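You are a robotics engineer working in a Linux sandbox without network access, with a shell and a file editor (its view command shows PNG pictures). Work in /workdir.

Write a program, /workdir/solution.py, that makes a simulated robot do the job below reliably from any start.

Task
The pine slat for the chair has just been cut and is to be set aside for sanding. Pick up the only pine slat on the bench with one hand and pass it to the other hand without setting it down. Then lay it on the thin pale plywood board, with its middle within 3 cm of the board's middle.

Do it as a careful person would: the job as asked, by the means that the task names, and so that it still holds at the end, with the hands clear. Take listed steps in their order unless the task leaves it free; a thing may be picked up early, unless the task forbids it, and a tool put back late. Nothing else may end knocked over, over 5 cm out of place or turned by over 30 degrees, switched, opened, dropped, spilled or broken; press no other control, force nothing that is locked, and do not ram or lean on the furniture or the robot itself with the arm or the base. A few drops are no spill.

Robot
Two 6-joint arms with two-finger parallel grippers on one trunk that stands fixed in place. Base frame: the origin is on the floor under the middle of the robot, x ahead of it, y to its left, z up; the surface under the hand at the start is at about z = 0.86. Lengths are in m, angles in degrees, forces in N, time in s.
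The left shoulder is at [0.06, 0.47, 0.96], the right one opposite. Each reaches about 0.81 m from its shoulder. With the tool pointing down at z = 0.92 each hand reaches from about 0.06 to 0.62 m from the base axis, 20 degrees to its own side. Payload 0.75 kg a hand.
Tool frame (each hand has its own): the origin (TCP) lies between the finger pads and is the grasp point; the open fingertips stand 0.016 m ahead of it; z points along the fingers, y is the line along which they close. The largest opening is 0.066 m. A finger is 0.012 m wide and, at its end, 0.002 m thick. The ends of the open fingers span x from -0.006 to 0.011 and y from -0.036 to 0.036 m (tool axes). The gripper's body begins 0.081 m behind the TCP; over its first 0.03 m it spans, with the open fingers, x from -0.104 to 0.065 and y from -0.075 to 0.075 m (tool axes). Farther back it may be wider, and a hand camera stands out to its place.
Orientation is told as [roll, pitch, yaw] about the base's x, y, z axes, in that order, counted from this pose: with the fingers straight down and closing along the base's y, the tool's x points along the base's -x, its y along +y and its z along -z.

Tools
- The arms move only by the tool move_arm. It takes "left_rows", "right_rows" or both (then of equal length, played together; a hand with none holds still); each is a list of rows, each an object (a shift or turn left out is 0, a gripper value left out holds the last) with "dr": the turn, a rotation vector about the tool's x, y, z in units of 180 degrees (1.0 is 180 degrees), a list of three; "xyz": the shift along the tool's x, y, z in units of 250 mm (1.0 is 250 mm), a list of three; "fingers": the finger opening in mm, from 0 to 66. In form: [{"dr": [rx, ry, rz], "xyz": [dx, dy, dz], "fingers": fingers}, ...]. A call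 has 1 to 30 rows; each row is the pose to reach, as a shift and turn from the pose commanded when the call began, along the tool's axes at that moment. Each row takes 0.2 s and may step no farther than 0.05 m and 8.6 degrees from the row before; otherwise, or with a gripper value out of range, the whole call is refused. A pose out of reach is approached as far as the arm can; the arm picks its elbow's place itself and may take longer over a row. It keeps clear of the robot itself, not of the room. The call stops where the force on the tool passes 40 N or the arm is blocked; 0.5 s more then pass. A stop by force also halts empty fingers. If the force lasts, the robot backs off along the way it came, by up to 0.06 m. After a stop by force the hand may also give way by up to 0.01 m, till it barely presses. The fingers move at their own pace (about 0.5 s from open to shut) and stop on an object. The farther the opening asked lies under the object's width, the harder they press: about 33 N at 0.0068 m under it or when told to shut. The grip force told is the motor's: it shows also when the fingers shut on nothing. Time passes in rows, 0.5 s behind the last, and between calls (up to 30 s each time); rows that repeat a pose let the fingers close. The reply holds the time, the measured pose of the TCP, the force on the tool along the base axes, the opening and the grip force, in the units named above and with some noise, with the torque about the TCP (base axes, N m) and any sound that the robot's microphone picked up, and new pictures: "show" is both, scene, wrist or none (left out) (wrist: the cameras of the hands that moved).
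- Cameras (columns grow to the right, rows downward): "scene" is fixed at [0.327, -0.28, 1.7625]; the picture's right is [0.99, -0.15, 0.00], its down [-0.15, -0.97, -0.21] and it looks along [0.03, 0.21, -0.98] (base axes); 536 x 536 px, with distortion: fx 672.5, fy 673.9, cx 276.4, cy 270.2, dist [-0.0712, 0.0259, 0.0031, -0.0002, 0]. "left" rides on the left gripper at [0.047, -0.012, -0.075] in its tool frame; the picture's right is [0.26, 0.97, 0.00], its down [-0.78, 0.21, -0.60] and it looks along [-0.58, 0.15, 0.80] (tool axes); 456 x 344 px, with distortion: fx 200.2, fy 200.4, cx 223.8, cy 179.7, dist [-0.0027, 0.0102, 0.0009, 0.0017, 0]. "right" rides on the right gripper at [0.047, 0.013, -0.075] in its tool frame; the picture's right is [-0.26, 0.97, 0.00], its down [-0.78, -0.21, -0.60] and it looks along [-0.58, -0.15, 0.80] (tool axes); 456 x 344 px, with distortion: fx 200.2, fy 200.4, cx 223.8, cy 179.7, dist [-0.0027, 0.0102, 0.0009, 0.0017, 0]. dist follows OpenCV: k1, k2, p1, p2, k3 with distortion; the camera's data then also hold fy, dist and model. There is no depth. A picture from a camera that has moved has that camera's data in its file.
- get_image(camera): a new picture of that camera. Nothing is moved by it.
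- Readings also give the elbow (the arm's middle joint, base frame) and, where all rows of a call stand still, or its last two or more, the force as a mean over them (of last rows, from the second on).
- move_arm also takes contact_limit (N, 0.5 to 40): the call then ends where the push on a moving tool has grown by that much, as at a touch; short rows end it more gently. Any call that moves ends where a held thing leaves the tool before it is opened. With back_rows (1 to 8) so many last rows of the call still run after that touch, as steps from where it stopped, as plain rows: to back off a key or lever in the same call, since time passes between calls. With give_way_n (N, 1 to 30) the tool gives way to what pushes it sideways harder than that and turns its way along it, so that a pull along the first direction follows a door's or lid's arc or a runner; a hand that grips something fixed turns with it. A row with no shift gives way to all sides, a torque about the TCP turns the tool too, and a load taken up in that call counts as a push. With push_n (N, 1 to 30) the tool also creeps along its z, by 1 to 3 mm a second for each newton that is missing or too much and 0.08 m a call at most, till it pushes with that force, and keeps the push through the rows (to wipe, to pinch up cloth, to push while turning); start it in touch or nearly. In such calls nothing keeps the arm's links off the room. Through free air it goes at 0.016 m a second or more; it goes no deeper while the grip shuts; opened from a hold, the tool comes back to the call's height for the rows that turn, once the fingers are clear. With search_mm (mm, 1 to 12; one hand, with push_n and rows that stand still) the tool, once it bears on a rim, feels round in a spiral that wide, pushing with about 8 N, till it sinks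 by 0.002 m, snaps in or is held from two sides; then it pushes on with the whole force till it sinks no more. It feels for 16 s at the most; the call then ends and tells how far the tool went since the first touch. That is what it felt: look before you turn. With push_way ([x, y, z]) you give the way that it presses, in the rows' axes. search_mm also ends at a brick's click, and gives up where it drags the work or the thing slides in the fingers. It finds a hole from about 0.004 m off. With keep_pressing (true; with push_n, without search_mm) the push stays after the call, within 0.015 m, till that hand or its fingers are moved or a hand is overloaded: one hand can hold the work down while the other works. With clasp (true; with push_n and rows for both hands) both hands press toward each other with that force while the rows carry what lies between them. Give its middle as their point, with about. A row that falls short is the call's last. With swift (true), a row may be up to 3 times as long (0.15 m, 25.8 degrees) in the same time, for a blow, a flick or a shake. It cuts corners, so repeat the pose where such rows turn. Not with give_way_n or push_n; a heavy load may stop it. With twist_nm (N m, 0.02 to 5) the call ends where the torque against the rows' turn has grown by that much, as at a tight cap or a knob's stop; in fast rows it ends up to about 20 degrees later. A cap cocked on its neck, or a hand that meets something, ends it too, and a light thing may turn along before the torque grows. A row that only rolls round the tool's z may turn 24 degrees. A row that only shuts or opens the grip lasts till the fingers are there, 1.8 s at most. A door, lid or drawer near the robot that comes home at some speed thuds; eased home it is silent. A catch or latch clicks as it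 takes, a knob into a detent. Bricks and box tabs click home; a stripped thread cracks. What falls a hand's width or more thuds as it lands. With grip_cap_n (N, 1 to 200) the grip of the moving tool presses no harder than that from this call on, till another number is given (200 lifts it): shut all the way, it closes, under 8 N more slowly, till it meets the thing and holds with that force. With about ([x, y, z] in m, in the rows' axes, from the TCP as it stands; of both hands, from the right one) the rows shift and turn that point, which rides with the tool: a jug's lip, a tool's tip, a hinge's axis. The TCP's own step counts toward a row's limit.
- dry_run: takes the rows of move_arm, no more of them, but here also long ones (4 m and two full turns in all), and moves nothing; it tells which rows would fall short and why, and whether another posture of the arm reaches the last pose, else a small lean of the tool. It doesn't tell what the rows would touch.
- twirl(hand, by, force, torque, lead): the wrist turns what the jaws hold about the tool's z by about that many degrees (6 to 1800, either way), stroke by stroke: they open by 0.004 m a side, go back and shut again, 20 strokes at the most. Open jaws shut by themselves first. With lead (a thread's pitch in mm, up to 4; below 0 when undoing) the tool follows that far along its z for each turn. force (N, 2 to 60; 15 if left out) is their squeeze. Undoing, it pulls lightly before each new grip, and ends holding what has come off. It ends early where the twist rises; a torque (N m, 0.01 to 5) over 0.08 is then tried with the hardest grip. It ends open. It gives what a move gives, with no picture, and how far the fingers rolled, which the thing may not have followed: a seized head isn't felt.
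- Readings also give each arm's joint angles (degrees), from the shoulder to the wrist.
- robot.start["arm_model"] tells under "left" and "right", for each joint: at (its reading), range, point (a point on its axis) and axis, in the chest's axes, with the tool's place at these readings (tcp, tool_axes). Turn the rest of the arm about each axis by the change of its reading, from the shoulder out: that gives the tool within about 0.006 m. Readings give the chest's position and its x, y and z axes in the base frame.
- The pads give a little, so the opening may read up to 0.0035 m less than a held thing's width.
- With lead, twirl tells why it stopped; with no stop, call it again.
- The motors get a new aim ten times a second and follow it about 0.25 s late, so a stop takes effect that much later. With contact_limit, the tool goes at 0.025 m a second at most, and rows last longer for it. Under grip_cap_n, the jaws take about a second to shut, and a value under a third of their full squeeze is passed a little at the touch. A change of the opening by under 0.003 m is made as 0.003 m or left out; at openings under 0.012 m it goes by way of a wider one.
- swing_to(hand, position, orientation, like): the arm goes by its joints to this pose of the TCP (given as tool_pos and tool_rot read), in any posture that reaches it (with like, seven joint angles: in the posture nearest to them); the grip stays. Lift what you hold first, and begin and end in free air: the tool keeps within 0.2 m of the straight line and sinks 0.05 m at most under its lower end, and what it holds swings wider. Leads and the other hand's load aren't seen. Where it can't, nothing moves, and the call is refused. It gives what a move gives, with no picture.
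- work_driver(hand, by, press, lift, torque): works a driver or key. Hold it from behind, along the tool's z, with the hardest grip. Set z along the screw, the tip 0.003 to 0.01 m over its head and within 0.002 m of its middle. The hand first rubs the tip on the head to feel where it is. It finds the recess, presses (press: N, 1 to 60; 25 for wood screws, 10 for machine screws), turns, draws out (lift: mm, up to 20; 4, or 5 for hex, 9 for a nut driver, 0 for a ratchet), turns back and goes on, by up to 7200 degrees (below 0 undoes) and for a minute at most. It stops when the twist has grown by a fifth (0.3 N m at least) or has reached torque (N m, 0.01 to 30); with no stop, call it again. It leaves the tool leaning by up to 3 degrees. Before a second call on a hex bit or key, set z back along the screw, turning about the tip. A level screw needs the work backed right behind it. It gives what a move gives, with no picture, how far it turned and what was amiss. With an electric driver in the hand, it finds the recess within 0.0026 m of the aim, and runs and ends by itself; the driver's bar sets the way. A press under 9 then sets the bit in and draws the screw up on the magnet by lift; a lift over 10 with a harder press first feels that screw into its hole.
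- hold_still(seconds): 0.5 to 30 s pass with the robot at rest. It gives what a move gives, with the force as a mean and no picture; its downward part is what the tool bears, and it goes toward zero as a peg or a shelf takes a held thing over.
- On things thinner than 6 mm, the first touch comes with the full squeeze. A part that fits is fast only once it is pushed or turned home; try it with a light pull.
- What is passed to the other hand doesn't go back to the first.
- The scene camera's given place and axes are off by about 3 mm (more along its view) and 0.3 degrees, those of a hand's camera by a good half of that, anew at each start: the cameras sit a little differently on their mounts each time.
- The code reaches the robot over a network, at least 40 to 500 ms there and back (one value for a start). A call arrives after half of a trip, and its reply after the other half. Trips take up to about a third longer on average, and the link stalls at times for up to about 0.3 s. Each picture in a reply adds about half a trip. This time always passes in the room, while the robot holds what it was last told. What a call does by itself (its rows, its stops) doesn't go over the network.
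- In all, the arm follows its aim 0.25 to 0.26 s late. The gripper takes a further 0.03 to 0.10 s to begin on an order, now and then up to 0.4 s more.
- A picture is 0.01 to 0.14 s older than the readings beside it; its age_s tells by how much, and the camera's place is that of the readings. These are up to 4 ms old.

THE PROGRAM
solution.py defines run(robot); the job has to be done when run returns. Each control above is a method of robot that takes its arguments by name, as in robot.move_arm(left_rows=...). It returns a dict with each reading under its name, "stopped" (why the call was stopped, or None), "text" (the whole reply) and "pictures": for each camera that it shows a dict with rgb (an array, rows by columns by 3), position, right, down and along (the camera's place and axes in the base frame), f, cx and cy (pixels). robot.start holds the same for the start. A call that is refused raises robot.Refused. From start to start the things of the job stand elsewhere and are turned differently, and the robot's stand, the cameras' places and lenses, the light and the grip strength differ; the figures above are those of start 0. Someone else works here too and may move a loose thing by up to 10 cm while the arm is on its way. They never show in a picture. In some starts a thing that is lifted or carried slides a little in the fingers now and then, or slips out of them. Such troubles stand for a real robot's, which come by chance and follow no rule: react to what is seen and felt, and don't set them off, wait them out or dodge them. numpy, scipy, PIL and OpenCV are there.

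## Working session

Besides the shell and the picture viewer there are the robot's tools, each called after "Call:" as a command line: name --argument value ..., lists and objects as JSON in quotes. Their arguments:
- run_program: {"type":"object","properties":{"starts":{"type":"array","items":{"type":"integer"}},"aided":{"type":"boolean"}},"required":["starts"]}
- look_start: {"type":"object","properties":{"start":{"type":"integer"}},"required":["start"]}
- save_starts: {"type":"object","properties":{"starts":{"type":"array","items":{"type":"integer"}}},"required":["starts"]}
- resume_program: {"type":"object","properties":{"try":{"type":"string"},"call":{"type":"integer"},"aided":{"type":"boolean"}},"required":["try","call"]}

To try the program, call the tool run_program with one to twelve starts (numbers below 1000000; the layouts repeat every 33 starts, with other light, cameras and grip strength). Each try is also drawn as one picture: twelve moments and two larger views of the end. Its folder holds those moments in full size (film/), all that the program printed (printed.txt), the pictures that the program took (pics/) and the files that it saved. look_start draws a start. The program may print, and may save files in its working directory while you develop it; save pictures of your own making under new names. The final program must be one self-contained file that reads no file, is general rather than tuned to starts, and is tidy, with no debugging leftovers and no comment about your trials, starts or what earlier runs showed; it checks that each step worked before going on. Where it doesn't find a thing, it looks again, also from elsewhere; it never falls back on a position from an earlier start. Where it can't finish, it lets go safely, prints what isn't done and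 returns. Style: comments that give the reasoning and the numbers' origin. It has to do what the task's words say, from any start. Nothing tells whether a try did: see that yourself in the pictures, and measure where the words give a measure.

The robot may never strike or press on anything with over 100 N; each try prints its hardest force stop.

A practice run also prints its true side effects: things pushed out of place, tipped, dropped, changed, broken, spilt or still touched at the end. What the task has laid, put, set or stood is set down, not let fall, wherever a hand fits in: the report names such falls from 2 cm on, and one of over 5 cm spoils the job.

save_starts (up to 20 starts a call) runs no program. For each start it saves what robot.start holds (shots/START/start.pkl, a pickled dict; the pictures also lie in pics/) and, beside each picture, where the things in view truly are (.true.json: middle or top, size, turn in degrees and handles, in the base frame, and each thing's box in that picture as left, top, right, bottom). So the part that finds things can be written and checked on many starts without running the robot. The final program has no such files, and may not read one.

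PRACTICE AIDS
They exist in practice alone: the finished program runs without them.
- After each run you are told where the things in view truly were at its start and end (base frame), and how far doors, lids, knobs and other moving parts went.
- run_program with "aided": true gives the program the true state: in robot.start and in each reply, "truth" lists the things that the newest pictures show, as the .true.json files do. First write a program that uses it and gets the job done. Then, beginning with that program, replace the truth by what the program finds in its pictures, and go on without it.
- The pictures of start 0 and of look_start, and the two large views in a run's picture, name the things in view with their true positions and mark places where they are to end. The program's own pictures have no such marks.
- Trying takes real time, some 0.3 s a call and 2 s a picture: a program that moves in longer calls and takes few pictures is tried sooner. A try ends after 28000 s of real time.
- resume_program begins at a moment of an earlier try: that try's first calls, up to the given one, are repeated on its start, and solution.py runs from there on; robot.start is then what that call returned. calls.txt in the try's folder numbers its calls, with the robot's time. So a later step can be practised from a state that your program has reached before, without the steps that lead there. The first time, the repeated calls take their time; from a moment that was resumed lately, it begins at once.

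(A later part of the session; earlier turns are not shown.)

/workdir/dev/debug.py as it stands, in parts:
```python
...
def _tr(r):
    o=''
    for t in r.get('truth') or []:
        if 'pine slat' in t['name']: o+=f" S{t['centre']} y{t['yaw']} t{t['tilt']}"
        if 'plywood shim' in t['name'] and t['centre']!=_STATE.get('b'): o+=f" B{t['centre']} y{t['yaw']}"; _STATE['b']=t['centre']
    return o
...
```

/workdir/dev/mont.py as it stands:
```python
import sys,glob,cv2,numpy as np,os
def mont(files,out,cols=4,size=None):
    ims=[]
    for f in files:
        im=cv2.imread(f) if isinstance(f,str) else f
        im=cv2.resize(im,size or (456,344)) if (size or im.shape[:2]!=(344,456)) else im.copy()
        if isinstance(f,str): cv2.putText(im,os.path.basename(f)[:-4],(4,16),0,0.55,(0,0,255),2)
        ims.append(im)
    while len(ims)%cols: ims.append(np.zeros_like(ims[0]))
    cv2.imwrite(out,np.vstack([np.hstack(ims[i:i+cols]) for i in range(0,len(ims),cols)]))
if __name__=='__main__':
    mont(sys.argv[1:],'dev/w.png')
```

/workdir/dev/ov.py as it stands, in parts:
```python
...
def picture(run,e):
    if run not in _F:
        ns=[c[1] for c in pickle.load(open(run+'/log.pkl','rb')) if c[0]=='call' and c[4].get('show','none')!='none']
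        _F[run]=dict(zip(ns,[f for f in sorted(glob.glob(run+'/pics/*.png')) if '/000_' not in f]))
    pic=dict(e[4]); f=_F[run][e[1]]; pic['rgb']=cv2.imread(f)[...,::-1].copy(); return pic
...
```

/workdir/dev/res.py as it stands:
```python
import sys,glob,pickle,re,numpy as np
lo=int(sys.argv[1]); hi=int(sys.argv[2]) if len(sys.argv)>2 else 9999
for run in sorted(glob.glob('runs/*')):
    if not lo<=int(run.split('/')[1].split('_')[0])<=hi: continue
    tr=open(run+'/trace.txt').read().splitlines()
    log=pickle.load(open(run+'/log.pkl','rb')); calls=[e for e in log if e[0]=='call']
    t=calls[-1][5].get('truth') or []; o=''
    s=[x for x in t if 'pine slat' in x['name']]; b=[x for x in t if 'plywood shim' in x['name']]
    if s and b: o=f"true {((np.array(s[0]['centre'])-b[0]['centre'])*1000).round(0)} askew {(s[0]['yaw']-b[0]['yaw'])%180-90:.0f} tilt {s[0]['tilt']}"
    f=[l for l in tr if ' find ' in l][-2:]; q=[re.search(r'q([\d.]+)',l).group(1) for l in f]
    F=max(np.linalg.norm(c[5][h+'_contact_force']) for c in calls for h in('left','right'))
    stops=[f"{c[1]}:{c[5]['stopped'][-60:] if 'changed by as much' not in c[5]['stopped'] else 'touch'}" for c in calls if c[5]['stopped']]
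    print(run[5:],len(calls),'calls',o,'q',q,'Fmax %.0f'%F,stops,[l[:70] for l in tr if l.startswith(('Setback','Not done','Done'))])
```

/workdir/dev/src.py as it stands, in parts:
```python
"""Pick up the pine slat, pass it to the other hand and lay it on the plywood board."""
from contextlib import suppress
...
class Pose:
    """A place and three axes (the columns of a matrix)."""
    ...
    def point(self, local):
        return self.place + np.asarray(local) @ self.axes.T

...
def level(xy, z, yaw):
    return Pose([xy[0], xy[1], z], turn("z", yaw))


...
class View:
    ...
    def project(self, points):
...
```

```bash
cd /workdir && python3 dev/res.py 16; cut -c1-230 runs/016_start25/trace.txt | sed -n 1,135p
```

```text
016_start101 46 calls true [  0. -11.  15.] askew 6 tilt 0 q ['0.69', '0.49'] Fmax 31 [] ['Done.']
016_start103 51 calls true [ 2. -8. 15.] askew 7 tilt 0 q ['0.70', '0.53'] Fmax 30 [] ['Done.']
016_start112 50 calls true [-2. -3. 15.] askew 11 tilt 0 q ['0.65', '0.35'] Fmax 31 [] ['Done.']
016_start117 52 calls true [13.  2. 15.] askew 19 tilt 0 q ['0.69', '0.41'] Fmax 29 [] ['Done.']
016_start2 47 calls true [ 4. -5. 15.] askew 6 tilt 0 q ['0.65', '0.48'] Fmax 31 [] ['Done.']
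016_start25 104 calls true [ 3. -4. 15.] askew 13 tilt 0 q ['0.51', '0.36'] Fmax 30 [] ["Setback: the left hand's camera does not show the slat where it should", "Setback: the left hand's camera does not show the slat where it should", "Setback: the left hand's camera does not show the slat where it should", "Setback: the left hand's camera does not show the slat where it should", "Setback: the left hand's camera does not show the slat where it should", "Setback: the left hand's camera does not show the slat where it should", "Setback: the left hand's camera does not show the slat where it should", 'Not done: too many setbacks']
016_start26 53 calls true [ 7. -2. 15.] askew 12 tilt 0 q ['0.68', '0.46'] Fmax 24 [] ['Done.']
016_start30 44 calls true [ 6. -2. 15.] askew 13 tilt 0 q ['0.68', '0.41'] Fmax 29 [] ['Done.']
016_start73 106 calls true [  9. -17.  15.] askew 12 tilt 0 q ['0.67', '0.36'] Fmax 26 [] ["Setback: the slat's near end is not where it was", "Setback: the slat's near end is not where it was", "Setback: the slat's near end is not where it was", "Setback: the slat's near end is not where it was", "Setback: the slat's near end is not where it was", "Setback: the slat's near end is not where it was", "Setback: the slat's near end is not where it was", 'Not done: too many setbacks']
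016_start98 54 calls true [ 4. -4. 15.] askew 9 tilt 0 q ['0.63', '0.42'] Fmax 28 [] ['Done.']
  1 t2 park<survey Lx9 [ 293.2  398.4 1099. ] [-0.5  0.5 -0.2] F[10.9 -4.8  5.2] w65.9 g0 Rx9 [ 292.9 -398.1 1098.9] [0.7 0.2 0. ] F[9.4 4.5 5.2] w65.9 g0 S[0.47, -0.166, 0.87] y-22.0 t0 B[0.413, 0.015, 0.864] y-93.0
  2 scene  S[0.47, -0.166, 0.87] y-22.0 t0
  2    find scene [270. 140.   9.] q0.42 sides[36.  51.9] ends[75.4 19.7] at[414.4  14.3 864.5] -2.6
  3 t10 hand_views<survey Rx13 [ 421.8 -199.3 1099.7] [ -0.1 -31.3  79.7] F[-12.1  -6.2  -6.3] w65.9 g0 S[0.47, -0.166, 0.87] y-22.0 t0
  4 handview  S[0.47, -0.166, 0.87] y-22.0 t0
  4    find hand [270. 140.   9.] q0.73 sides[71.5 75.9] ends[75.1 70.7] at[413.5  12.5 865.3] -4.7
  4    find hand [300.  38.  20.] q0.24 sides[16.9 27.9] ends[30. 30.] at[390.3 -50.5 879. ] -5.2
  4    find hand [300.  20.  38.] q0.25 sides[17.8 27.9] ends[30. 30.] at[386.3 -52.  879. ] -5.3
  5 t25 hand_views<survey Rx6 [ 465.9 -370.  1098.7] [  0.4 -32.4  79.9] F[-14.7   2.3  -7.8] w65.9 g0 S[0.47, -0.166, 0.87] y-22.0 t0
  6 handview  S[0.47, -0.166, 0.87] y-22.0 t0
  6    find hand [270. 140.   9.] q0.61 sides[52.7 72.2] ends[76.1 44.9] at[416.4  10.1 868.9] -6.8
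  6    find hand [300.  38.  20.] q0.75 sides[75.7 80.4] ends[75.5 63.3] at[ 468.2 -176.2  870. ] -25.9
  7 t40 take<pick Rx16 [ 330.2 -109.7 1060. ] [ -0.4 -35.4 -25.3] F[ -5.6 -16.2  -5.5] w65.9 g0 S[0.47, -0.166, 0.87] y-22.0 t0
  8 t41 take<pick Rx5 [ 329.6 -106.8  955.1] [  0.5 -35.1 -26.5] F[0.3 3.  5.4] w65.9 g0 S[0.47, -0.166, 0.87] y-22.0 t0
  9    fit right S take<pick sides[80.7 78.7] ends[50.4 81.9] d[-5.7  3.3 -0.1] ypr[2.1 0.6 0.9] tcp[-150.2    3.1   83.6] [ -1.9 -35.8  -0.7]
 10 t44 take<pick Rx6 [ 400.5 -139.5  914.8] [  1.7 -34.3 -25.3] F[-0.2  3.9  5.5] w65.9 g0 S[0.47, -0.166, 0.87] y-22.0 t0
 11    fit right S take<pick sides[79.6 78.7] ends[65.3  0. ] d[8.  1.6 1.2] ypr[ 0.2 -2.1  0.3] tcp[-78.2  -0.1  44. ] [ -0.7 -32.9   0.2]
 12 t47 take<pick Rx4 [ 413.4 -143.9  881.1] [  1.1 -36.3 -23.8] F[0.5 2.9 4.8] w65.9 g0 S[0.47, -0.166, 0.87] y-22.0 t0
 13    fit right S take<pick sides[77.6 76.5] ends[77.8  0. ] d[ 7.7 -0.3 -1.1] ypr[-0.2  1.7 -0. ] tcp[-64.8   0.6  10.2] [  0.8 -36.8  -0.4]
 14 t50 fingers<take Rx4 [ 414.4 -144.5  879.9] [  1.2 -36.6 -24. ] F[-0.8  0.9  6.6] w37.2 g33 S[0.47, -0.166, 0.87] y-22.0 t0
 15 t52 pick<advance Rx7 [ 412.6 -145.9  948.1] [ -1.5 -36.  -22.1] F[-0.9 -1.6 -9.4] w37.2 g33 S[0.468, -0.168, 0.938] y-22.0 t2
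 16 t54 pick<advance Rx4 [ 414.  -145.1  970.2] [  0.7 -36.4 -23.6] F[-0.1 -0.3 -9.3] w37.2 g33 S[0.47, -0.167, 0.96] y-22.0 t0
 17    fit right S regard_grip<pick sides[65.  63.8] ends[44.8  0. ] d[ 2.6 -0.5  0.2] ypr[-0.5  1.8  0.2] tcp[-59.4   0.6  10.2] [  0.6 -36.8  -0.2]
 18 t60 carry<hand_over Rx24 [ 387.6 -157.6  985.4] [ -2.3 -38.4  91.5] F[-12.3  -5.1  -3.5] w37.2 g33 S[0.387, -0.097, 0.977] y91.0 t3
 19 t62 carry<hand_over Rx4 [ 390.6 -157.2  971.4] [ -0.1 -36.8  90.6] F[-12.7  -6.8  -3.9] w37.2 g33 S[0.389, -0.097, 0.961] y92.0 t1
 20    fit right S regard_grip<hand_over sides[47.1 57.3] ends[79.6  0. ] d[ 4.1 -0.2  1.2] ypr[ 0.1 -0.8  0.2] tcp[-60.5   0.8   9. ] [  0.7 -36.   -0.5]
 21 t67 take<hand_over Lx15 [ 392.5   56.3 1058.7] [ -0.1 -33.6 -89.5] F[-13.   11.2  -6.3] w65.9 g0 S[0.39, -0.096, 0.962] y92.0 t1
 22 t68 take<hand_over Lx1 [ 392.9   52.8 1052.3] [  0.3 -34.7 -90.1] F[ 3.6 -2.1  7. ] w65.9 g0 S[0.39, -0.096, 0.962] y92.0 t1
 23    fit left S take<hand_over sides[72.2 74.3] ends[40.5 42.8] d[11.5 -6.  -8.5] ypr[-1.3 -1.2 -0. ] tcp[-164.     4.5   97. ] [  0.9 -34.3   0.6]
 24 t71 take<hand_over Lx7 [383.2 -43.6 994.8] [ -1.  -34.6 -90.7] F[-14.6  17.9  -4.4] w65.9 g0 S[0.39, -0.096, 0.962] y92.0 t1
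 25    fit left S take<hand_over sides[77.5 77.2] ends[41.2  0. ] d[8.  0.9 1.8] ypr[-0.2  0.4  0. ] tcp[-63.6  -3.1  37.2] [  0.3 -34.7  -0.5]
 26 t74 take<hand_over Lx4 [387.5 -59.6 968.2] [ -0.7 -35.1 -90.8] F[-11.6  15.9  -1.5] w65.9 g0 S[0.39, -0.096, 0.962] y92.0 t1
 27    fit left S take<hand_over sides[76.1 76. ] ends[59.7  0. ] d[11.9 -0.3 -0.3] ypr[0.3 0.5 0. ] tcp[-52.5   1.5  11. ] [  0.1 -35.6  -0.3]
 28 t76 fingers<take Lx4 [387.6 -59.9 968.2] [ -0.3 -35.1 -91.3] F[-11.   14.    0.6] w38.0 g32 S[0.391, -0.096, 0.962] y91.0 t1
 29 t78 fingers<let_go Rx4 [ 392.2 -157.   972. ] [  0.2 -36.7  90.2] F[ 0.6 -1.8 -0.2] w65.9 g0 S[0.391, -0.097, 0.959] y91.0 t2
 30 t80 let_go<hand_over Rx6 [ 392.5 -179.4 1029.6] [  1.9 -36.2  89.5] F[ 0.4  1.5 -8.1] w65.9 g0 S[0.391, -0.097, 0.959] y91.0 t2
 31 t82 rise<park Rx4 [ 393.7 -179.  1060.2] [  1.8 -36.3  89.5] F[-1.2  1.6 -7.9] w65.9 g0 S[0.391, -0.097, 0.959] y91.0 t2
 32 t86 park<hand_over Rx15 [ 290.7 -400.  1106.4] [ 1.1 -1.2  0.5] F[9.9 3.6 4. ] w65.9 g0 S[0.391, -0.097, 0.958] y91.0 t2
 33    fit left S regard_grip<hand_over sides[67.3 56.2] ends[77.9  0. ] d[ 3.5 -0.7 -1.8] ypr[-0.4  2.6  0.7] tcp[-44.6   0.9  12.1] [  0.9 -37.6  -0.9]
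 34 t92 lay_down<advance Lx21 [374.3   5.9 971.2] [ -0.1 -34.5   5.9] F[-8.2 22.1 -5.1] w37.6 g31 S[0.414, 0.017, 0.954] y-171.0 t6
 35 t93 lay_down<advance Lx4 [376.5   4.  943.3] [ -0.7 -35.1   6.6] F[ 2.3 -4.9  5.3] w37.6 g31 S[0.416, 0.015, 0.927] y-171.0 t5
 36 t96 hand_views<watch Rx13 [ 359.8 -187.9 1101.3] [ -0.2 -31.3  79.5] F[-9.7 -7.6 -4.9] w65.9 g0 S[0.416, 0.015, 0.925] y-171.0 t5
 37 handview  S[0.416, 0.015, 0.925] y-171.0 t5
 37    find hand [270. 140.   9.] q0.58 sides[41.5 75.4] ends[65.  56.6] at[411.9  10.8 863.2] -4.3
 37    fit right S watch<lay_down sides[62.8 47.5] ends[77.6 81.1] d[-0.9  5.4 -0. ] ypr[-0.1  1.3 -0. ] tcp[ -86.3 -193.2  173.1] [ 76.  -32.2  -4.6]
 38 t103 lay_down<advance Lx1 [373.9   2.8 937.5] [  0.1 -35.3   5.7] F[-2.   4.1  2.3] w37.6 g31 S[0.414, 0.014, 0.921] y-171.0 t5
 39 t105 touch_down<lay_down Lx7 [374.9   0.3 893.9] [ -0.3 -35.7   5.7] F[ 1.4 -4.8  5.8] w37.4 g31 S[0.415, 0.013, 0.88] y-170.0 t1
 40 t106 touch_down<lay_down Lx4 [375.7  -0.4 892.5] [ -0.6 -36.    5.9] F[-0.5 -1.9 11.8] w37.4 g30 S[0.415, 0.012, 0.879] y-170.0 t1
 41 t108 touch_down<lay_down Lx4 [376.4  -1.3 891.9] [ -1.  -36.8   5.9] F[-0.8 -6.8 17.5] w37.4 g30 S[0.416, 0.011, 0.879] y-171.0 t1
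 42 t109 touch_down<lay_down Lx4 [376.2  -0.7 892.3] [ -0.4 -36.4   5.2] F[-5.6 16.1  3.2] w37.4 g30 S[0.416, 0.011, 0.879] y-171.0 t1
 43 handview  S[0.416, 0.011, 0.879] y-171.0 t1
 43    find hand [270. 140.   9.] q0.57 sides[52.6 74.7] ends[47.8 47.6] at[415.    8.1 867.9] -2.8
 43    fit right S watch<lay_down sides[26.8 47.8] ends[64.2 43.8] d[0.8 8.6 0. ] ypr[4.2 0.  0. ] tcp[ -86.2 -194.2  223.8] [ 70.8 -31.6  -0.5]
 44 t116 fingers<let_go Lx4 [375.3  -0.4 891. ] [ -0.3 -36.1   5.3] F[-1.7  3.   5.3] w65.7 g0 S[0.415, 0.014, 0.879] y-171.0 t0 B[0.412, 0.019, 0.864] y-94.0
 45 t117 let_go<lay_down Lx6 [351.6   1.2 936.1] [  3.  -35.1   3.9] F[ 0.7  2.4 -8.1] w65.9 g0 S[0.414, 0.015, 0.879] y-171.0 t0 B[0.411, 0.019, 0.864] y-94.0
 46 t120 rise<park Lx7 [ 348.1    7.9 1060.6] [  2.9 -35.1   3.9] F[ 0.6  2.9 -8.3] w65.9 g0 S[0.414, 0.015, 0.879] y-171.0 t0
 47 t123 park<survey Lx13 [ 290.7  403.  1102.4] [-2.7 -0.2  0.2] F[ 9.5 -3.1  3.8] w65.9 g0 Rx13 [ 292.4 -397.2 1097.1] [0.6 0.2 0.6] F[10.9  4.3  4.9] w65.9 g0 S[0.414, 0.015, 0.879] y-171.0 t0
 48 scene  S[0.414, 0.015, 0.879] y-171.0 t0
 48    find scene [270. 140.   9.] q0.51 sides[42.3 68.8] ends[59.4 34.6] at[415.8  19.7 864.5] -3.1
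 48    find scene [300.  38.  20.] q0.37 sides[66.  24.9] ends[30. 30.] at[399.9 -23.  879. ] 6.7
 49 t132 take<pick Lx12 [ 242.5  -19.  1056.2] [  0.8 -35.6   6. ] F[ -1.7  25.4 -10.5] w65.9 g0 S[0.414, 0.015, 0.879] y-171.0 t0
 50 t133 take<pick Lx5 [245.3 -44.2 965.9] [ -0.6 -35.1   6.9] F[ 0.3 -5.5  5.7] w65.9 g0 S[0.414, 0.015, 0.879] y-171.0 t0
 51    fit left S take<pick sides[29.1 72.1] ends[69.8 71.9] d[ -0.2 -11.7  14. ] ypr[-10.6   6.5  -0.4] tcp[-163.3   -9.7   60.8] [ 11.4 -41.6  -1.6]
Setback: the left hand's camera does not show the slat where it should be
 52 t136 let_go<recover Lx6 [ 221.7  -39.3 1012.5] [  2.7 -35.    5.3] F[ 0.7  2.5 -9.3] w65.9 g0 S[0.414, 0.015, 0.879] y-171.0 t0
 53 t138 rise<park Lx4 [ 219.   -18.8 1061.4] [  2.6 -34.9   5.2] F[ 0.2  1.5 -8.5] w65.9 g0 S[0.414, 0.015, 0.879] y-171.0 t0
 54 t141 park<recover Lx12 [ 290.7  405.5 1099. ] [-2.6  0.   0.2] F[-0.9 -0.2 -5.5] w65.9 g0 S[0.414, 0.015, 0.879] y-171.0 t0
 55 scene  S[0.414, 0.015, 0.879] y-171.0 t0
 55    find scene [270. 140.   9.] q0.51 sides[42.2 70. ] ends[58.8 34.9] at[416.   19.9 864.5] -3.1
 55    find scene [300.  38.  20.] q0.37 sides[66.6 24.4] ends[30. 30.] at[399.7 -23.2 879. ] 6.8
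 56 t153 take<pick Lx12 [ 240.2  -22.  1061.3] [  0.6 -35.3   6.3] F[ -2.8  24.8 -10.1] w65.9 g0 S[0.414, 0.015, 0.879] y-171.0 t0
 57 t155 take<pick Lx5 [243.6 -44.7 965.2] [ -0.7 -35.1   7.2] F[-0.5 -5.9  6.7] w65.9 g0 S[0.414, 0.015, 0.879] y-171.0 t0
 58    fit left S take<pick sides[28.2 69.4] ends[70.1 72.8] d[  3.4 -11.2  10.6] ypr[-10.5   5.8   0.2] tcp[-167.7  -10.3   63.8] [ 11.9 -40.7  -2.3]
Setback: the left hand's camera does not show the slat where it should be
 59 t158 let_go<recover Lx6 [ 223.8  -38.9 1011.2] [  2.7 -35.2   5.4] F[ 1.4  2.8 -8.9] w65.9 g0 S[0.414, 0.015, 0.879] y-171.0 t0
 60 t160 rise<park Lx4 [ 221.1  -18.6 1059.1] [  2.5 -35.2   5.3] F[ 1.1  2.3 -8.9] w65.9 g0 S[0.414, 0.015, 0.879] y-171.0 t0
 61 t163 park<recover Lx12 [ 290.4  404.7 1099.2] [-2.7  0.7  0.1] F[-3.5 -0.4 -9.2] w65.9 g0 S[0.414, 0.015, 0.879] y-171.0 t0
 62 scene  S[0.414, 0.015, 0.879] y-171.0 t0
 62    find scene [270. 140.   9.] q0.51 sides[42.2 69.8] ends[58.8 34.9] at[415.8  19.9 864.5] -3.2
 62    find scene [300.  38.  20.] q0.36 sides[67.6 24. ] ends[30. 30.] at[400.  -23.8 879. ] 7.1
 63 t174 take<pick Lx12 [ 242.5  -21.5 1060.5] [  0.5 -35.8   6.5] F[ -2.1  27.  -10.8] w65.9 g0 S[0.414, 0.015, 0.879] y-171.0 t0
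 64 t176 take<pick Lx5 [246.1 -44.6 965.7] [ -0.1 -35.4   7.4] F[-1.1 -6.3  6. ] w65.9 g0 S[0.414, 0.015, 0.879] y-171.0 t0
 65    fit left S take<pick sides[33.9 71. ] ends[74.8 71.6] d[ 18.3 -10.   -4. ] ypr[-11.    3.2  -0. ] tcp[-177.6  -13.7   83.1] [ 11.8 -38.5  -0.7]
 66 t179 take<pick Lx7 [351.6 -36.  915.7] [  0.3 -31.4  -3.8] F[-6.7 14.9  1.1] w65.9 g0 S[0.414, 0.015, 0.879] y-171.0 t0
 67    fit left S take<pick sides[25.1 73.6] ends[68.8  0. ] d[18.5  2.7  2.7] ypr[-2.1  3.  -0.1] tcp[-90.4  -2.1  35.9] [  2.3 -37.6   0.2]
Setback: the left hand's camera does not show the slat where it should be
 68 t182 let_go<recover Lx6 [333.3 -35.5 965. ] [  2.6 -30.6  -5. ] F[-0.4  2.6 -8.8] w65.9 g0 S[0.414, 0.015, 0.879] y-171.0 t0
 69 t184 rise<park Lx6 [ 324.1  -10.2 1061.4] [  2.5 -30.6  -5.1] F[-1.1  2.4 -9.2] w65.9 g0 S[0.414, 0.015, 0.879] y-171.0 t0
 70 t187 park<recover Lx12 [ 293.8  402.6 1101.5] [-2.6 -0.5 -0.3] F[11.2 -3.9  6.2] w65.9 g0 S[0.414, 0.015, 0.879] y-171.0 t0
 71 scene  S[0.414, 0.015, 0.879] y-171.0 t0
 71    find scene [270. 140.   9.] q0.51 sides[42.7 69.6] ends[59.3 34.8] at[415.9  19.8 864.5] -3.1
 71    find scene [300.  38.  20.] q0.36 sides[66.5 24. ] ends[30. 30.] at[399.4 -23.2 879. ] 6.8
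 72 t199 take<pick Lx12 [ 238.4  -18.5 1060.9] [  0.6 -35.2   6.2] F[-2.7 25.9 -9.8] w65.9 g0 S[0.414, 0.015, 0.879] y-171.0 t0
 73 t201 take<pick Lx5 [245.2 -42.7 964.9] [ -0.6 -35.3   7.3] F[-0.5 -5.5  6.2] w65.9 g0 S[0.414, 0.015, 0.879] y-171.0 t0
 74    fit left S take<pick sides[28.5 67.5] ends[71.1 72.9] d[ 15.6 -11.   -1. ] ypr[-10.8   3.7   0.3] tcp[-176.2  -11.    78.8] [ 12.1 -38.9  -1.9]
Setback: the left hand's camera does not show the slat where it should be
 75 t204 let_go<recover Lx6 [ 223.7  -38.8 1011.4] [  2.7 -35.4   5.6] F[ 0.7  3.5 -9.2] w65.9 g0 S[0.414, 0.015, 0.879] y-171.0 t0
 76 t206 rise<park Lx4 [ 221.5  -19.9 1059. ] [  2.7 -35.4   5.5] F[ 0.5  2.3 -9.4] w65.9 g0 S[0.414, 0.015, 0.879] y-171.0 t0
 77 t209 park<recover Lx12 [ 289.3  407.  1099. ] [-2.9  0.6  0. ] F[-5.5  0.4 -9.7] w65.9 g0 S[0.414, 0.015, 0.879] y-171.0 t0
 78 scene  S[0.414, 0.015, 0.879] y-171.0 t0
 78    find scene [270. 140.   9.] q0.51 sides[42.7 69.7] ends[58.8 34.6] at[415.8  19.9 864.5] -3.1
 78    find scene [300.  38.  20.] q0.36 sides[70.6 22.5] ends[30. 30.] at[402.8 -23.6 879. ] 7.8
 79 t220 take<pick Lx12 [ 247.5  -20.4 1057.5] [  0.5 -35.4   7.3] F[ -3.   27.2 -10.4] w65.9 g0 S[0.414, 0.015, 0.879] y-171.0 t0
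 80 t222 take<pick Lx5 [249.4 -46.7 966.1] [ -0.1 -35.6   7.8] F[ 0.6 -5.8  6.2] w65.9 g0 S[0.414, 0.015, 0.879] y-171.0 t0
 81    fit left S take<pick sides[33.1 69.6] ends[74.7 72.8] d[16.1 -9.  -4.7] ypr[-11.5   3.2  -0.1] tcp[-175.2  -16.3   84.9] [ 11.8 -38.6  -0.6]
 82 t225 take<pick Lx7 [352.8 -35.7 918.2] [ -0.4 -31.8  -3.1] F[-1.9  1.6  4. ] w65.9 g0 S[0.414, 0.015, 0.879] y-171.0 t0
 83    fit left S take<pick sides[23.1 74.8] ends[70.2  0. ] d[11.3  2.1  4.2] ypr[-2.5  3.1  0.2] tcp[-83.9  -1.4  37.2] [  3.3 -38.1  -0.7]
Setback: the left hand's camera does not show the slat where it should be
 84 t228 let_go<recover Lx6 [333.3 -33.9 964.9] [  2.5 -30.7  -4.6] F[-0.5  2.4 -9. ] w65.9 g0 S[0.414, 0.015, 0.879] y-171.0 t0
 85 t230 rise<park Lx6 [ 324.4   -9.  1063.3] [  2.2 -30.9  -4.5] F[-1.4  3.7 -7.9] w65.9 g0 S[0.414, 0.015, 0.879] y-171.0 t0
 86 t234 park<recover Lx12 [ 292.5  403.5 1101.4] [-2.6 -0.5 -0.4] F[10.9 -3.2  6.2] w65.9 g0 S[0.414, 0.015, 0.879] y-171.0 t0
 87 scene  S[0.414, 0.015, 0.879] y-171.0 t0
 87    find scene [270. 140.   9.] q0.51 sides[43.2 69.7] ends[58.9 34.6] at[415.8  19.7 864.5] -3.0
 87    find scene [300.  38.  20.] q0.37 sides[66.9 24.6] ends[30. 30.] at[400.2 -23.2 879. ] 6.8
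 88 t246 take<pick Lx12 [ 242.7  -22.4 1057. ] [  0.6 -35.2   6.7] F[ -3.2  27.6 -10.7] w65.9 g0 S[0.414, 0.015, 0.879] y-171.0 t0
 89 t248 take<pick Lx5 [246.1 -43.8 964.6] [ -0.2 -35.5   6.6] F[-0.4 -6.2  6.2] w65.9 g0 S[0.414, 0.015, 0.879] y-171.0 t0
 90    fit left S take<pick sides[31.  72.2] ends[74.1 72.9] d[  1.6 -11.   12.2] ypr[-10.6   6.1  -0.2] tcp[-163.7   -9.4   59.9] [ 11.1 -41.5  -1.3]
 91 t251 take<pick Lx6 [339.7 -37.3 937. ] [  0.2 -28.5  -3.7] F[-8.8 21.7 -1. ] w65.9 g0 S[0.414, 0.015, 0.879] y-171.0 t0
 92    fit left S take<pick sides[26.1 74.7] ends[71.3  0. ] d[11.6  6.6  1.7] ypr[-2.1  2.8  0.3] tcp[-82.1  -4.7  42.2] [  2.4 -37.3  -0.2]
Setback: the left hand's camera does not show the slat where it should be
 93 t254 let_go<recover Lx6 [323.8 -37.9 987.3] [  2.1 -27.7  -4.6] F[ -0.6   3.1 -10. ] w65.9 g0 S[0.414, 0.015, 0.879] y-171.0 t0
 94 t256 rise<park Lx5 [ 312.1   -8.1 1060.3] [  2.1 -27.8  -4.5] F[ 0.1  1.7 -9.8] w65.9 g0 S[0.414, 0.015, 0.879] y-171.0 t0
 95 t259 park<recover Lx12 [ 291.   404.2 1105.2] [-2.7 -0.4 -0.3] F[10.1 -3.4  4.3] w65.9 g0 S[0.414, 0.015, 0.879] y-171.0 t0
 96 scene  S[0.414, 0.015, 0.879] y-171.0 t0
 96    find scene [270. 140.   9.] q0.51 sides[43.1 69.5] ends[58.7 34.8] at[415.9  19.9 864.5] -3.1
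 96    find scene [300.  38.  20.] q0.36 sides[70.3 22.1] ends[30. 30.] at[402.8 -23.7 879. ] 7.7
 97 t271 take<pick Lx12 [ 243.1  -17.7 1055.9] [  0.9 -35.6   7.1] F[ -2.8  25.5 -10.3] w65.9 g0 S[0.414, 0.015, 0.879] y-171.0 t0
 98 t273 take<pick Lx5 [248.9 -46.5 966. ] [ -0.5 -35.1   7.8] F[-0.3 -4.8  5.9] w65.9 g0 S[0.414, 0.015, 0.879] y-171.0 t0
 99    fit left S take<pick sides[32.5 68.7] ends[73.8 72.4] d[13.8 -8.9 -1.9] ypr[-11.3   3.5  -0.2] tcp[-173.5  -14.9   81.1] [ 11.7 -38.6  -1.1]
100 t276 take<pick Lx7 [352.1 -36.8 920.9] [  0.3 -31.1  -3. ] F[-6.2 16.6  0.3] w65.9 g0 S[0.414, 0.015, 0.879] y-171.0 t0
101    fit left S take<pick sides[25.9 75.1] ends[70.3  0. ] d[13.4  2.7  7.8] ypr[-2.8  4.4  0.2] tcp[-84.7  -2.8  33.5] [  3.3 -39.    0. ]
Setback: the left hand's camera does not show the slat where it should be
102 t279 let_go<recover Lx6 [335.4 -35.5 968.5] [  2.8 -30.4  -4.5] F[-0.3  2.4 -8.8] w65.9 g0 S[0.414, 0.015, 0.879] y-171.0 t0
103 t281 rise<park Lx6 [ 324.6   -7.7 1061.2] [  2.7 -30.5  -4.4] F[ 0.6  0.5 -8.3] w65.9 g0 S[0.414, 0.015, 0.879] y-171.0 t0
104 t284 park<recover Lx12 [ 293.3  404.  1100.7] [-3.1 -0.3 -0.4] F[ 9.2 -2.9  3.3] w65.9 g0 S[0.414, 0.015, 0.879] y-171.0 t0
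```

View /workdir/runs/016_start25/film.png

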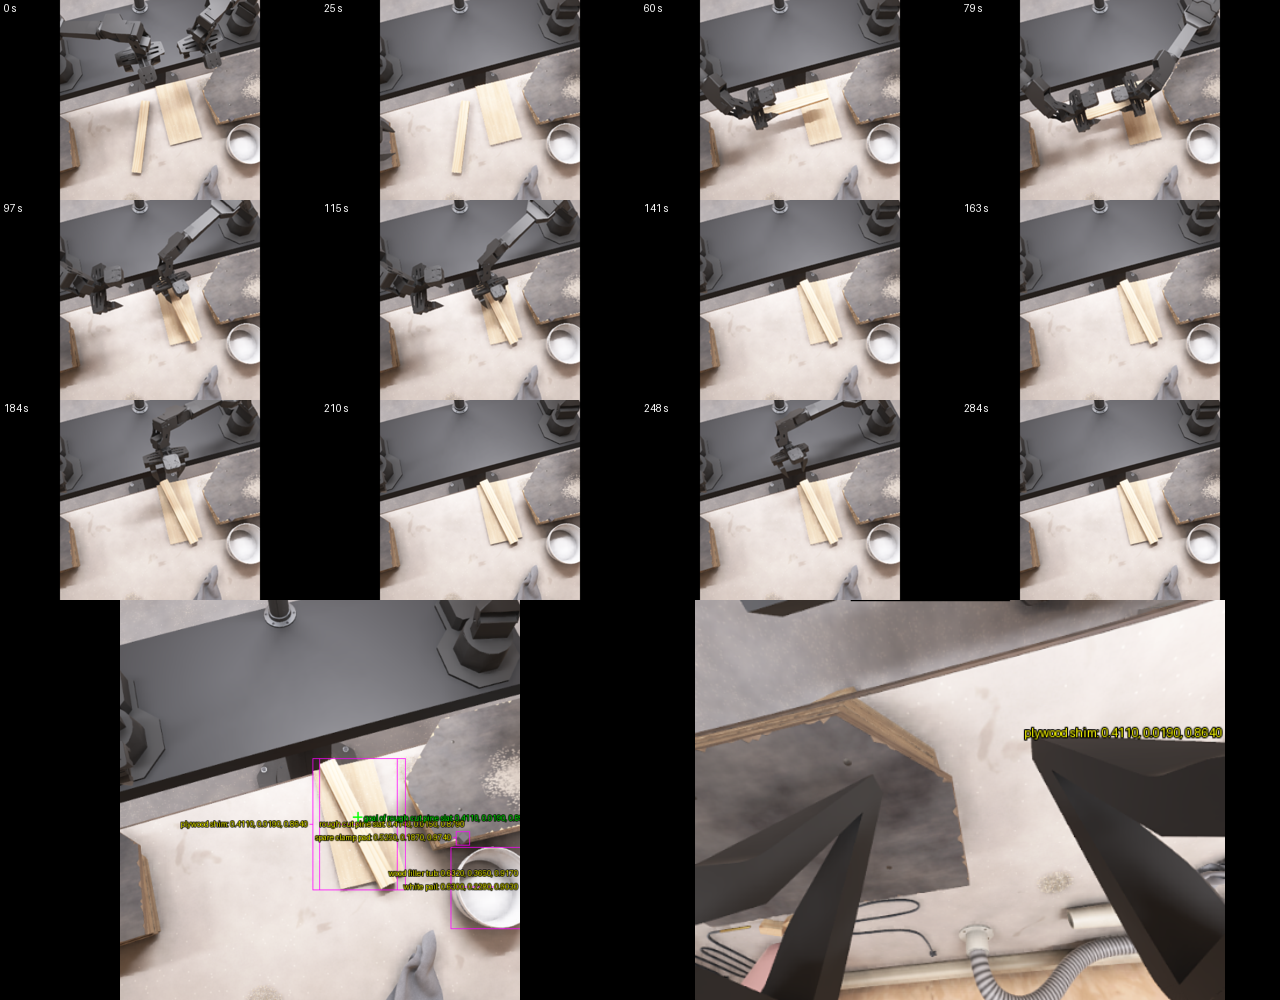

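```bash
cd /workdir && cat dev/ov.py; sed -n '/let_go<lay_down/,$p' runs/016_start73/trace.txt | cut -c1-200 | head -24; ls runs/016_start25/pics | head -30
```

```text
import sys,pickle,glob; sys.path.insert(0,'dev')
import cv2,numpy as np
from src import *
from mont import mont
def draw(v,pose,size,im,col,k=1):
    for z in (1,):
        c=np.array([[1,1,z],[1,-1,z],[-1,-1,z],[-1,1,z],[1,1,z]])*size/2
        P=np.vstack([np.linspace(c[i],c[i+1],60 if i%2 else 10) for i in range(4)])
        W=pose.point(P); px=v.project(W[v.camera.local(W)[:,2]>0.01])
        for p in px[v.shows(px)]: cv2.circle(im,tuple(((p+.5)*k-.5).round().astype(int)),0 if k==1 else 1,col,-1)
_F={}
def picture(run,e):
    if run not in _F:
        ns=[c[1] for c in pickle.load(open(run+'/log.pkl','rb')) if c[0]=='call' and c[4].get('show','none')!='none']
        _F[run]=dict(zip(ns,[f for f in sorted(glob.glob(run+'/pics/*.png')) if '/000_' not in f]))
    pic=dict(e[4]); f=_F[run][e[1]]; pic['rgb']=cv2.imread(f)[...,::-1].copy(); return pic
def overlay(run,ns=None,raw=False):
    log=pickle.load(open(run+'/log.pkl','rb')); out={}
    for e in log:
        if e[0]!='fit' or (ns and e[1] not in ns): continue
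        pic=picture(run,e); v=View(pic,e[2]=='scene'); v.camera=Pose(*pic['cam']) if 'cam' in pic else v.camera; k=2 if e[2]=='scene' else 1
        if e[1] not in out: out[e[1]]=[cv2.resize(pic['rgb'][...,::-1],None,fx=k,fy=k,interpolation=cv2.INTER_CUBIC),e[2],v.project(e[10][0])]
        if not raw: draw(v,Pose(*e[10]),e[6],out[e[1]][0],(0,0,255) if e[6][1]<0.1 else (255,0,0),k)
    ims=[]
    for n,(im,cam,c) in out.items():
        if cam=='scene':
            x=int(np.clip(2*c[0]-300,0,1072-600)); y=int(np.clip(2*c[1]-226,0,1072-452)); im=cv2.resize(im[y:y+452,x:x+600],(456,344),interpolation=cv2.INTER_AREA)
        im=im.copy(); cv2.putText(im,f"{run.split('_')[-1]} {n} {cam}",(4,338),0,0.55,(0,255,0),2); ims.append(im)
    return ims
if __name__=='__main__':
    raw='raw' in sys.argv; ims=[]
    for a in sys.argv[1:]:
        if a=='raw': continue
        r,_,ns=a.partition(':'); run=sorted(glob.glob(f'runs/{r}*'))[-1]
        ims+=overlay(run,[int(n) for n in ns.split(',')] if ns else None,raw)
    mont(ims,'dev/w.png',cols=min(4,len(ims)))
 55 t205 let_go<lay_down Lx6 [398.   24.4 930. ] [  2.7 -34.9   6. ] F[ 1.4  1.3 -7.9] w65.9 g0 S[0.474, 0.014, 0.879] y-175.0 t0 B[0.465, 0.031, 0.864] y-97.0
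 56 t207 rise<park Lx7 [ 392.6   30.9 1064.4] [  2.1 -35.2   6.3] F[-2.1  4.7 -9.3] w65.9 g0 S[0.474, 0.014, 0.879] y-175.0 t0
 57 t210 park<survey Lx13 [ 291.3  404.7 1102.3] [-2.1 -0.5 -0.1] F[10.1 -4.4  5.5] w65.9 g0 Rx13 [ 293.6 -397.3 1096.5] [0.8 0.1 0.6] F[9.7 3.8 4.5] w65.9 g0 S[0.474, 0.014, 0.879] y-175.0 t0
 58 scene  S[0.474, 0.014, 0.879] y-175.0 t0
 58    find scene [270. 140.   9.] q0.67 sides[75.  76.5] ends[58.8 48.5] at[465.1  32.3 864.5] -8.3
 58    find scene [300.  38.  20.] q0.35 sides[28.6 35.1] ends[71.3 26.3] at[477.5   1.1 879. ] 11.4
 59 t223 take<pick Lx12 [ 316.2    3.  1058.2] [  0.4 -35.   11.3] F[-5.7 22.8 -8.6] w65.9 g0 S[0.474, 0.014, 0.879] y-175.0 t0
 60 t225 take<pick Lx5 [325.2 -29.8 964.9] [ -0.1 -35.2  11.5] F[ 2.1 -4.2  5.3] w65.9 g0 S[0.474, 0.014, 0.879] y-175.0 t0
 61    fit left S take<pick sides[61.7 74.1] ends[81.6 20.6] d[45.  10.7 15.2] ypr[ 1.2 16.  -0.7] tcp[-214.7   -8.7   27.9] [ -2.5 -51.1   1.5]
Setback: the slat's near end is not where it was
 62 t228 let_go<recover Lx6 [ 298.8  -16.7 1011.1] [  2.7 -35.1   9.8] F[ 1.9  0.5 -8.2] w65.9 g0 S[0.474, 0.014, 0.879] y-175.0 t0
 63 t230 rise<park Lx4 [ 294.     2.1 1060.9] [  2.6 -35.2   9.9] F[ 0.5  0.3 -7.1] w65.9 g0 S[0.474, 0.014, 0.879] y-175.0 t0
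 64 t233 park<recover Lx11 [ 292.   404.6 1103.9] [-2.5 -0.1 -0.1] F[ 8.6 -3.4  2.9] w65.9 g0 S[0.474, 0.014, 0.879] y-175.0 t0
 65 scene  S[0.474, 0.014, 0.879] y-175.0 t0
 65    find scene [270. 140.   9.] q0.66 sides[74.7 77.5] ends[59.6 42.7] at[464.5  32.  864.5] -7.9
 65    find scene [300.  38.  20.] q0.35 sides[30.5 34.1] ends[70.8 25.8] at[477.3   0.8 879. ] 12.1
 66 t246 take<pick Lx11 [ 310.2    4.5 1059.8] [  0.6 -35.2  11.6] F[-4.5 21.7 -9.9] w65.9 g0 S[0.474, 0.014, 0.879] y-175.0 t0
 67 t248 take<pick Lx5 [327.4 -33.  963.4] [ -0.5 -35.5  12.1] F[ 0.2 -4.8  5.3] w65.9 g0 S[0.474, 0.014, 0.879] y-175.0 t0
 68    fit left S take<pick sides[74.8 79. ] ends[85.7 21.5] d[38.7  8.6 20.6] ypr[ 1.  16.  -0.9] tcp[-204.7   -8.6   23.1] [ -2.4 -51.4   1.4]
Setback: the slat's near end is not where it was
 69 t252 let_go<recover Lx6 [ 299.8  -16.5 1009.4] [  2.7 -35.3  10.7] F[ 1.3  0.8 -8.4] w65.9 g0 S[0.474, 0.014, 0.879] y-175.0 t0
 70 t253 rise<park Lx4 [ 294.1    3.4 1061.6] [  2.6 -35.2  10.7] F[ 0.4 -0.3 -8.4] w65.9 g0 S[0.474, 0.014, 0.879] y-175.0 t0
 71 t256 park<recover Lx11 [ 294.4  405.  1103. ] [-2.6 -0.4  0. ] F[ 8.8 -2.9  4.3] w65.9 g0 S[0.474, 0.014, 0.879] y-175.0 t0
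 72 scene  S[0.474, 0.014, 0.879] y-175.0 t0
000_left.json
000_left.png
000_right.json
000_right.png
000_scene.json
000_scene.png
002_scene.json
002_scene.png
005_right.json
005_right.png
008_right.json
008_right.png
012_right.json
012_right.png
014_right.json
014_right.png
017_right.json
017_right.png
022_right.json
022_right.png
026_right.json
026_right.png
030_left.json
030_left.png
032_left.json
032_left.png
035_left.json
035_left.png
043_left.json
043_left.png
```

```bash
cd /workdir && sed -n '/regard_grip<hand_over/,/let_go<lay_down/p' runs/016_start73/trace.txt | cut -c1-200 | tail -28; python3 dev/ov.py 016_start25:48,51,67,43 016_start73:58,61,68,47 raw
```

```text
 32    fit left S take<hand_over sides[80.  75.5] ends[47.1  0. ] d[10.1  0.4 -5.8] ypr[-0.7 -1.4 -0.3] tcp[-66.   -1.2  47.2] [  0.8 -33.5  -0.2]
 33 t147 take<hand_over Lx4 [435.3 -24.1 988.7] [  0.2 -36.9 -91.3] F[ 3.  -2.4  5.6] w65.9 g0 S[0.434, -0.083, 0.966] y88.0 t4
 34    fit left S take<hand_over sides[75.3 77.1] ends[39.6  0. ] d[23.7  3.2 -2.2] ypr[0.5 0.2 0. ] tcp[-70.   -1.6  16.3] [ -0.5 -35.5   0.2]
 35 t150 take<hand_over Lx1 [434.6 -23.9 982.5] [  0.  -36.9 -91.1] F[ 3.1 -2.7  6.1] w65.9 g0 S[0.434, -0.083, 0.966] y88.0 t4
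 36    fit left S take<hand_over sides[71.3 76.4] ends[53.9  0. ] d[20.7  0.4 -0.6] ypr[ 0.1 -0.1 -0.1] tcp[-67.5  -2.7  10.5] [ -0.5 -35.3   0.2]
 37 t154 fingers<take Lx4 [435.9 -23.2 979.4] [  0.  -36.8 -90.8] F[ 3.8 -2.3  4.4] w38.5 g24 S[0.433, -0.083, 0.965] y89.0 t4
 38 t156 fingers<let_go Rx4 [ 431.8 -125.5  974.8] [  0.  -34.8  91.5] F[-6.6 -3.4 -1. ] w65.9 g0 S[0.431, -0.082, 0.954] y88.0 t12
 39 t158 let_go<hand_over Rx6 [ 434.5 -146.6 1031.8] [  2.2 -34.2  90.1] F[-0.8  1.3 -7.7] w65.9 g0 S[0.431, -0.082, 0.953] y88.0 t12
 40 t159 rise<park Rx4 [ 433.6 -147.3 1058.9] [  2.4 -34.2  90. ] F[ 0.3  1.1 -7.7] w65.9 g0 S[0.431, -0.082, 0.953] y88.0 t12
 41 t163 park<hand_over Rx15 [ 290.6 -399.7 1107.6] [ 1.3 -1.9  0.2] F[10.5  4.3  5.3] w65.9 g0 S[0.43, -0.082, 0.952] y88.0 t12
 42    fit left S regard_grip<hand_over sides[41.5 50.1] ends[51.4  0. ] d[30.  -1.1 -4.3] ypr[-0.4 11.2 -2.7] tcp[-79.9   0.5   8.6] [ -2.4 -46.2   3.8]
 43 t170 lay_down<advance Lx21 [421.   27.4 988.8] [ -0.2 -34.7   7.3] F[-9.5 19.7 -5.6] w37.4 g24 S[0.475, 0.025, 0.979] y-174.0 t8
 44 t172 lay_down<advance Lx4 [421.7  26.5 972.6] [ -0.6 -34.8   7.8] F[-0.5  2.   3. ] w37.4 g24 S[0.476, 0.024, 0.963] y-174.0 t8
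 45 t176 hand_views<watch Rx13 [ 413.7 -163.3 1101.3] [ -0.3 -31.3  79.4] F[-12.3  -8.4  -7.3] w65.9 g0 S[0.476, 0.024, 0.961] y-174.0 t8
 46 handview  S[0.476, 0.024, 0.961] y-174.0 t8
 46    find hand [270. 140.   9.] q0.68 sides[57.4 73.1] ends[76.5 74.6] at[472.7  38.8 865.8] -4.5
 46    fit right S watch<lay_down sides[51.3 50.3] ends[50.1 68. ] d[6.7 2.1 1.8] ypr[ 3.9 -5.2 -0.2] tcp[-112.8 -190.9  127.8] [ 71.6 -36.   -6.6]
 47 t183 lay_down<advance Lx1 [419.3  26.3 967.7] [ -0.2 -35.2   7.7] F[ 2.6 -3.7  4.3] w37.4 g24 S[0.474, 0.024, 0.958] y-174.0 t8
 48 t186 touch_down<lay_down Lx10 [419.4  26.  892.4] [ -0.5 -35.6   7.9] F[ 1.4 -2.9  5.7] w37.4 g24 S[0.473, 0.021, 0.886] y-175.0 t3
 49 t188 touch_down<lay_down Lx4 [419.6  25.4 885.1] [ -0.6 -35.6   7.9] F[ 1.2 -3.6  4.2] w37.4 g24 S[0.473, 0.02, 0.881] y-175.0 t1
 50 t190 touch_down<lay_down Lx4 [420.4  24.4 882.7] [ -1.  -35.9   8.1] F[ 1.2 -5.4 10.3] w37.4 g24 S[0.474, 0.019, 0.88] y-175.0 t0
 51 t192 touch_down<lay_down Lx4 [421.9  23.3 882.6] [ -1.2 -36.5   7.8] F[-1.2 -0.2 14.2] w37.4 g24 S[0.475, 0.018, 0.88] y-176.0 t0
 52 t193 touch_down<lay_down Lx4 [421.   23.9 882.7] [ -1.  -36.3   7.9] F[-3.   8.5  2.6] w37.4 g24 S[0.474, 0.018, 0.88] y-175.0 t0
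 53 handview  S[0.474, 0.019, 0.879] y-175.0 t0
 53    find hand [270. 140.   9.] q0.59 sides[65.2 70.1] ends[46.5 44.2] at[467.2  38.  866.8] -4.7
 53    fit right S watch<lay_down sides[22.8 43.8] ends[80.9 30. ] d[8.  3.6 0. ] ypr[-3.6  0.   0. ] tcp[ -81.5 -194.3  224. ] [ 76.  -31.5  -0.4]
 54 t202 fingers<let_go Lx4 [421.1  25.7 882.8] [ -0.5 -36.    7.9] F[-6.8 13.6  2.8] w65.9 g0 S[0.475, 0.013, 0.879] y-175.0 t0 B[0.466, 0.03, 0.864] y-97.0
 55 t205 let_go<lay_down Lx6 [398.   24.4 930. ] [  2.7 -34.9   6. ] F[ 1.4  1.3 -7.9] w65.9 g0 S[0.474, 0.014, 0.879] y-175.0 t0 B[0.465, 0.031, 0.864] y-97.0
```

View /workdir/dev/w.png

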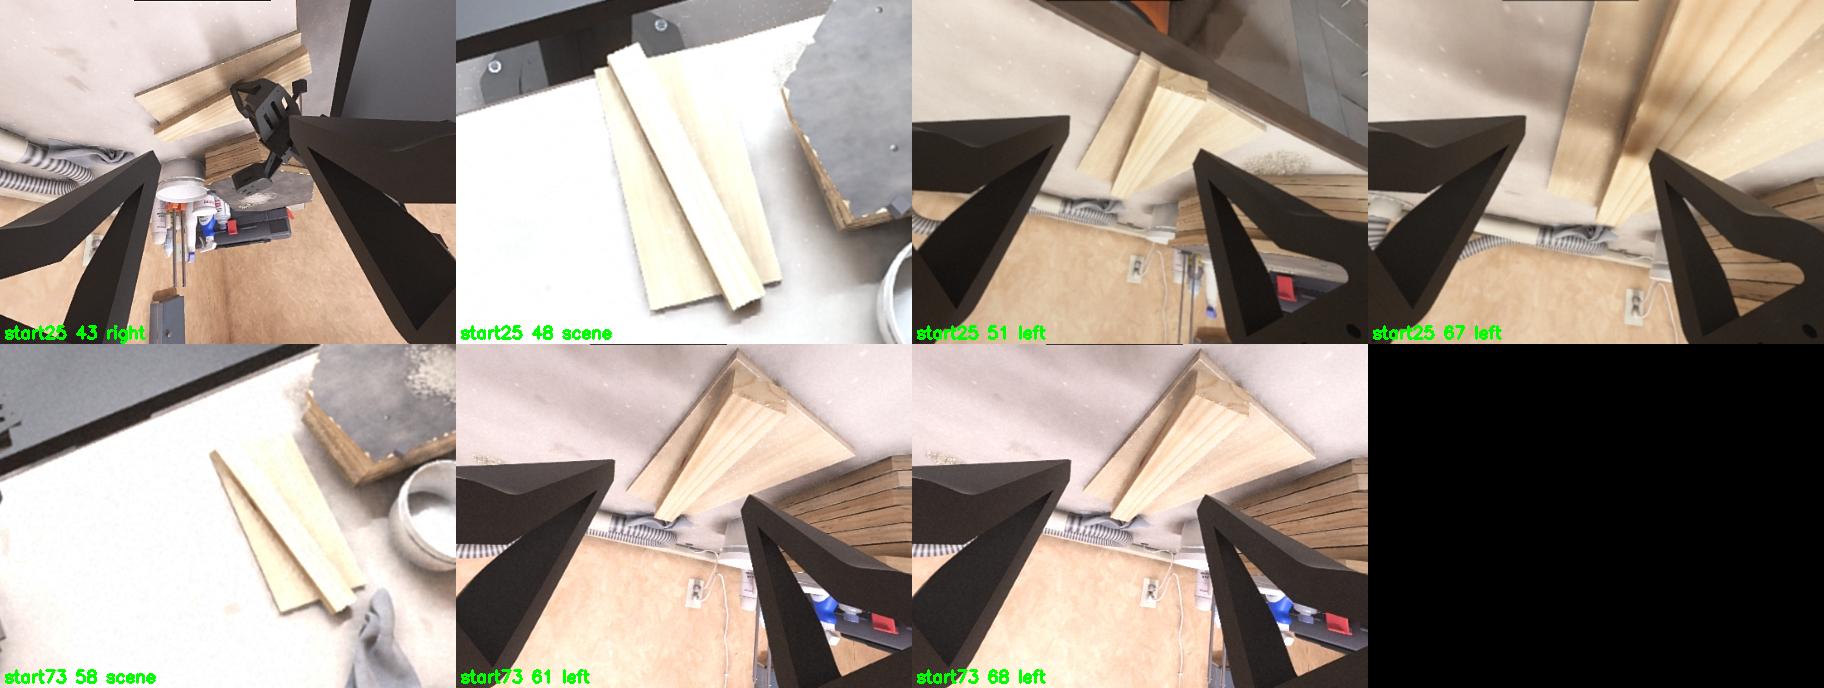

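```bash
cd /workdir && cat dev/mont.py; cat > dev/fin.py <<'E'
import sys,pickle,glob,os; sys.path.insert(0,'dev')
import cv2,numpy as np
from src import *
from ov import picture
def finals(lo=10,hi=999):
    out=[]
    for run in sorted(glob.glob('runs/*')):
        if not lo<=int(run.split('/')[1].split('_')[0])<=hi or not os.path.exists(run+'/log.pkl') or not os.path.exists(run+'/trace.txt'): continue
        log=pickle.load(open(run+'/log.pkl','rb')); calls={e[1]:e for e in log if e[0]=='call'}
        lg=[n for n,c in calls.items() if c[3].startswith('let_go<lay_down')]
        if not lg: continue
        ns=[n for n,c in calls.items() if n>lg[0] and c[4].get('show')=='scene']
        if not ns: continue
        n=ns[0]; e=[e for e in log if e[0]=='fit' and e[1]==n][0]
        t=calls[n][5].get('truth')
        if not t: continue
        s=[x for x in t if 'pine slat' in x['name']][0]; b=[x for x in t if 'plywood shim' in x['name']][0]
        f=[x for x in log if x[0]=='find' and x[1]==n]
        hint=[x[3] for x in f if x[2][1]<0.1]
        out.append(dict(run=run[5:],pic=picture(run,e),slat=level(s['centre'],.879,(s['yaw']+90)%180-90),board=level(b['centre'],.8645,(b['yaw'])%180-90),hint=Pose(*hint[0]) if hint and hint[0] else None,bhint=Pose(*f[0][3])))
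    return out
if __name__=='__main__':
    from mont import mont
    F=finals(); print(len(F)); ims=[]
    pickle.dump([{**f,**{k:f[k] and (f[k].place,f[k].axes) for k in('slat','board','hint','bhint')}} for f in F],open('dev/fin.pkl','wb'))
    for f in F:
        v=View(f['pic'],True); x,y=np.meshgrid(np.arange(-.18,.18,.001),np.arange(-.09,.09,.001),indexing='ij')
        px=v.project(f['slat'].point(np.dstack([x,y,0*x+.01]))).astype(np.float32)
        im=cv2.remap(f['pic']['rgb'][...,::-1].copy(),px,None,cv2.INTER_CUBIC); cv2.putText(im,f['run'].replace('start',''),(2,14),0,0.5,(0,0,255),1); ims.append(im)
    mont(ims,'dev/w.png',cols=11)
E
python3 dev/fin.py
```

```text
import sys,glob,cv2,numpy as np,os
def mont(files,out,cols=4,size=None):
    ims=[]
    for f in files:
        im=cv2.imread(f) if isinstance(f,str) else f
        im=cv2.resize(im,size or (456,344)) if (size or im.shape[:2]!=(344,456)) else im.copy()
        if isinstance(f,str): cv2.putText(im,os.path.basename(f)[:-4],(4,16),0,0.55,(0,0,255),2)
        ims.append(im)
    while len(ims)%cols: ims.append(np.zeros_like(ims[0]))
    cv2.imwrite(out,np.vstack([np.hstack(ims[i:i+cols]) for i in range(0,len(ims),cols)]))
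if __name__=='__main__':
    mont(sys.argv[1:],'dev/w.png')
37
```

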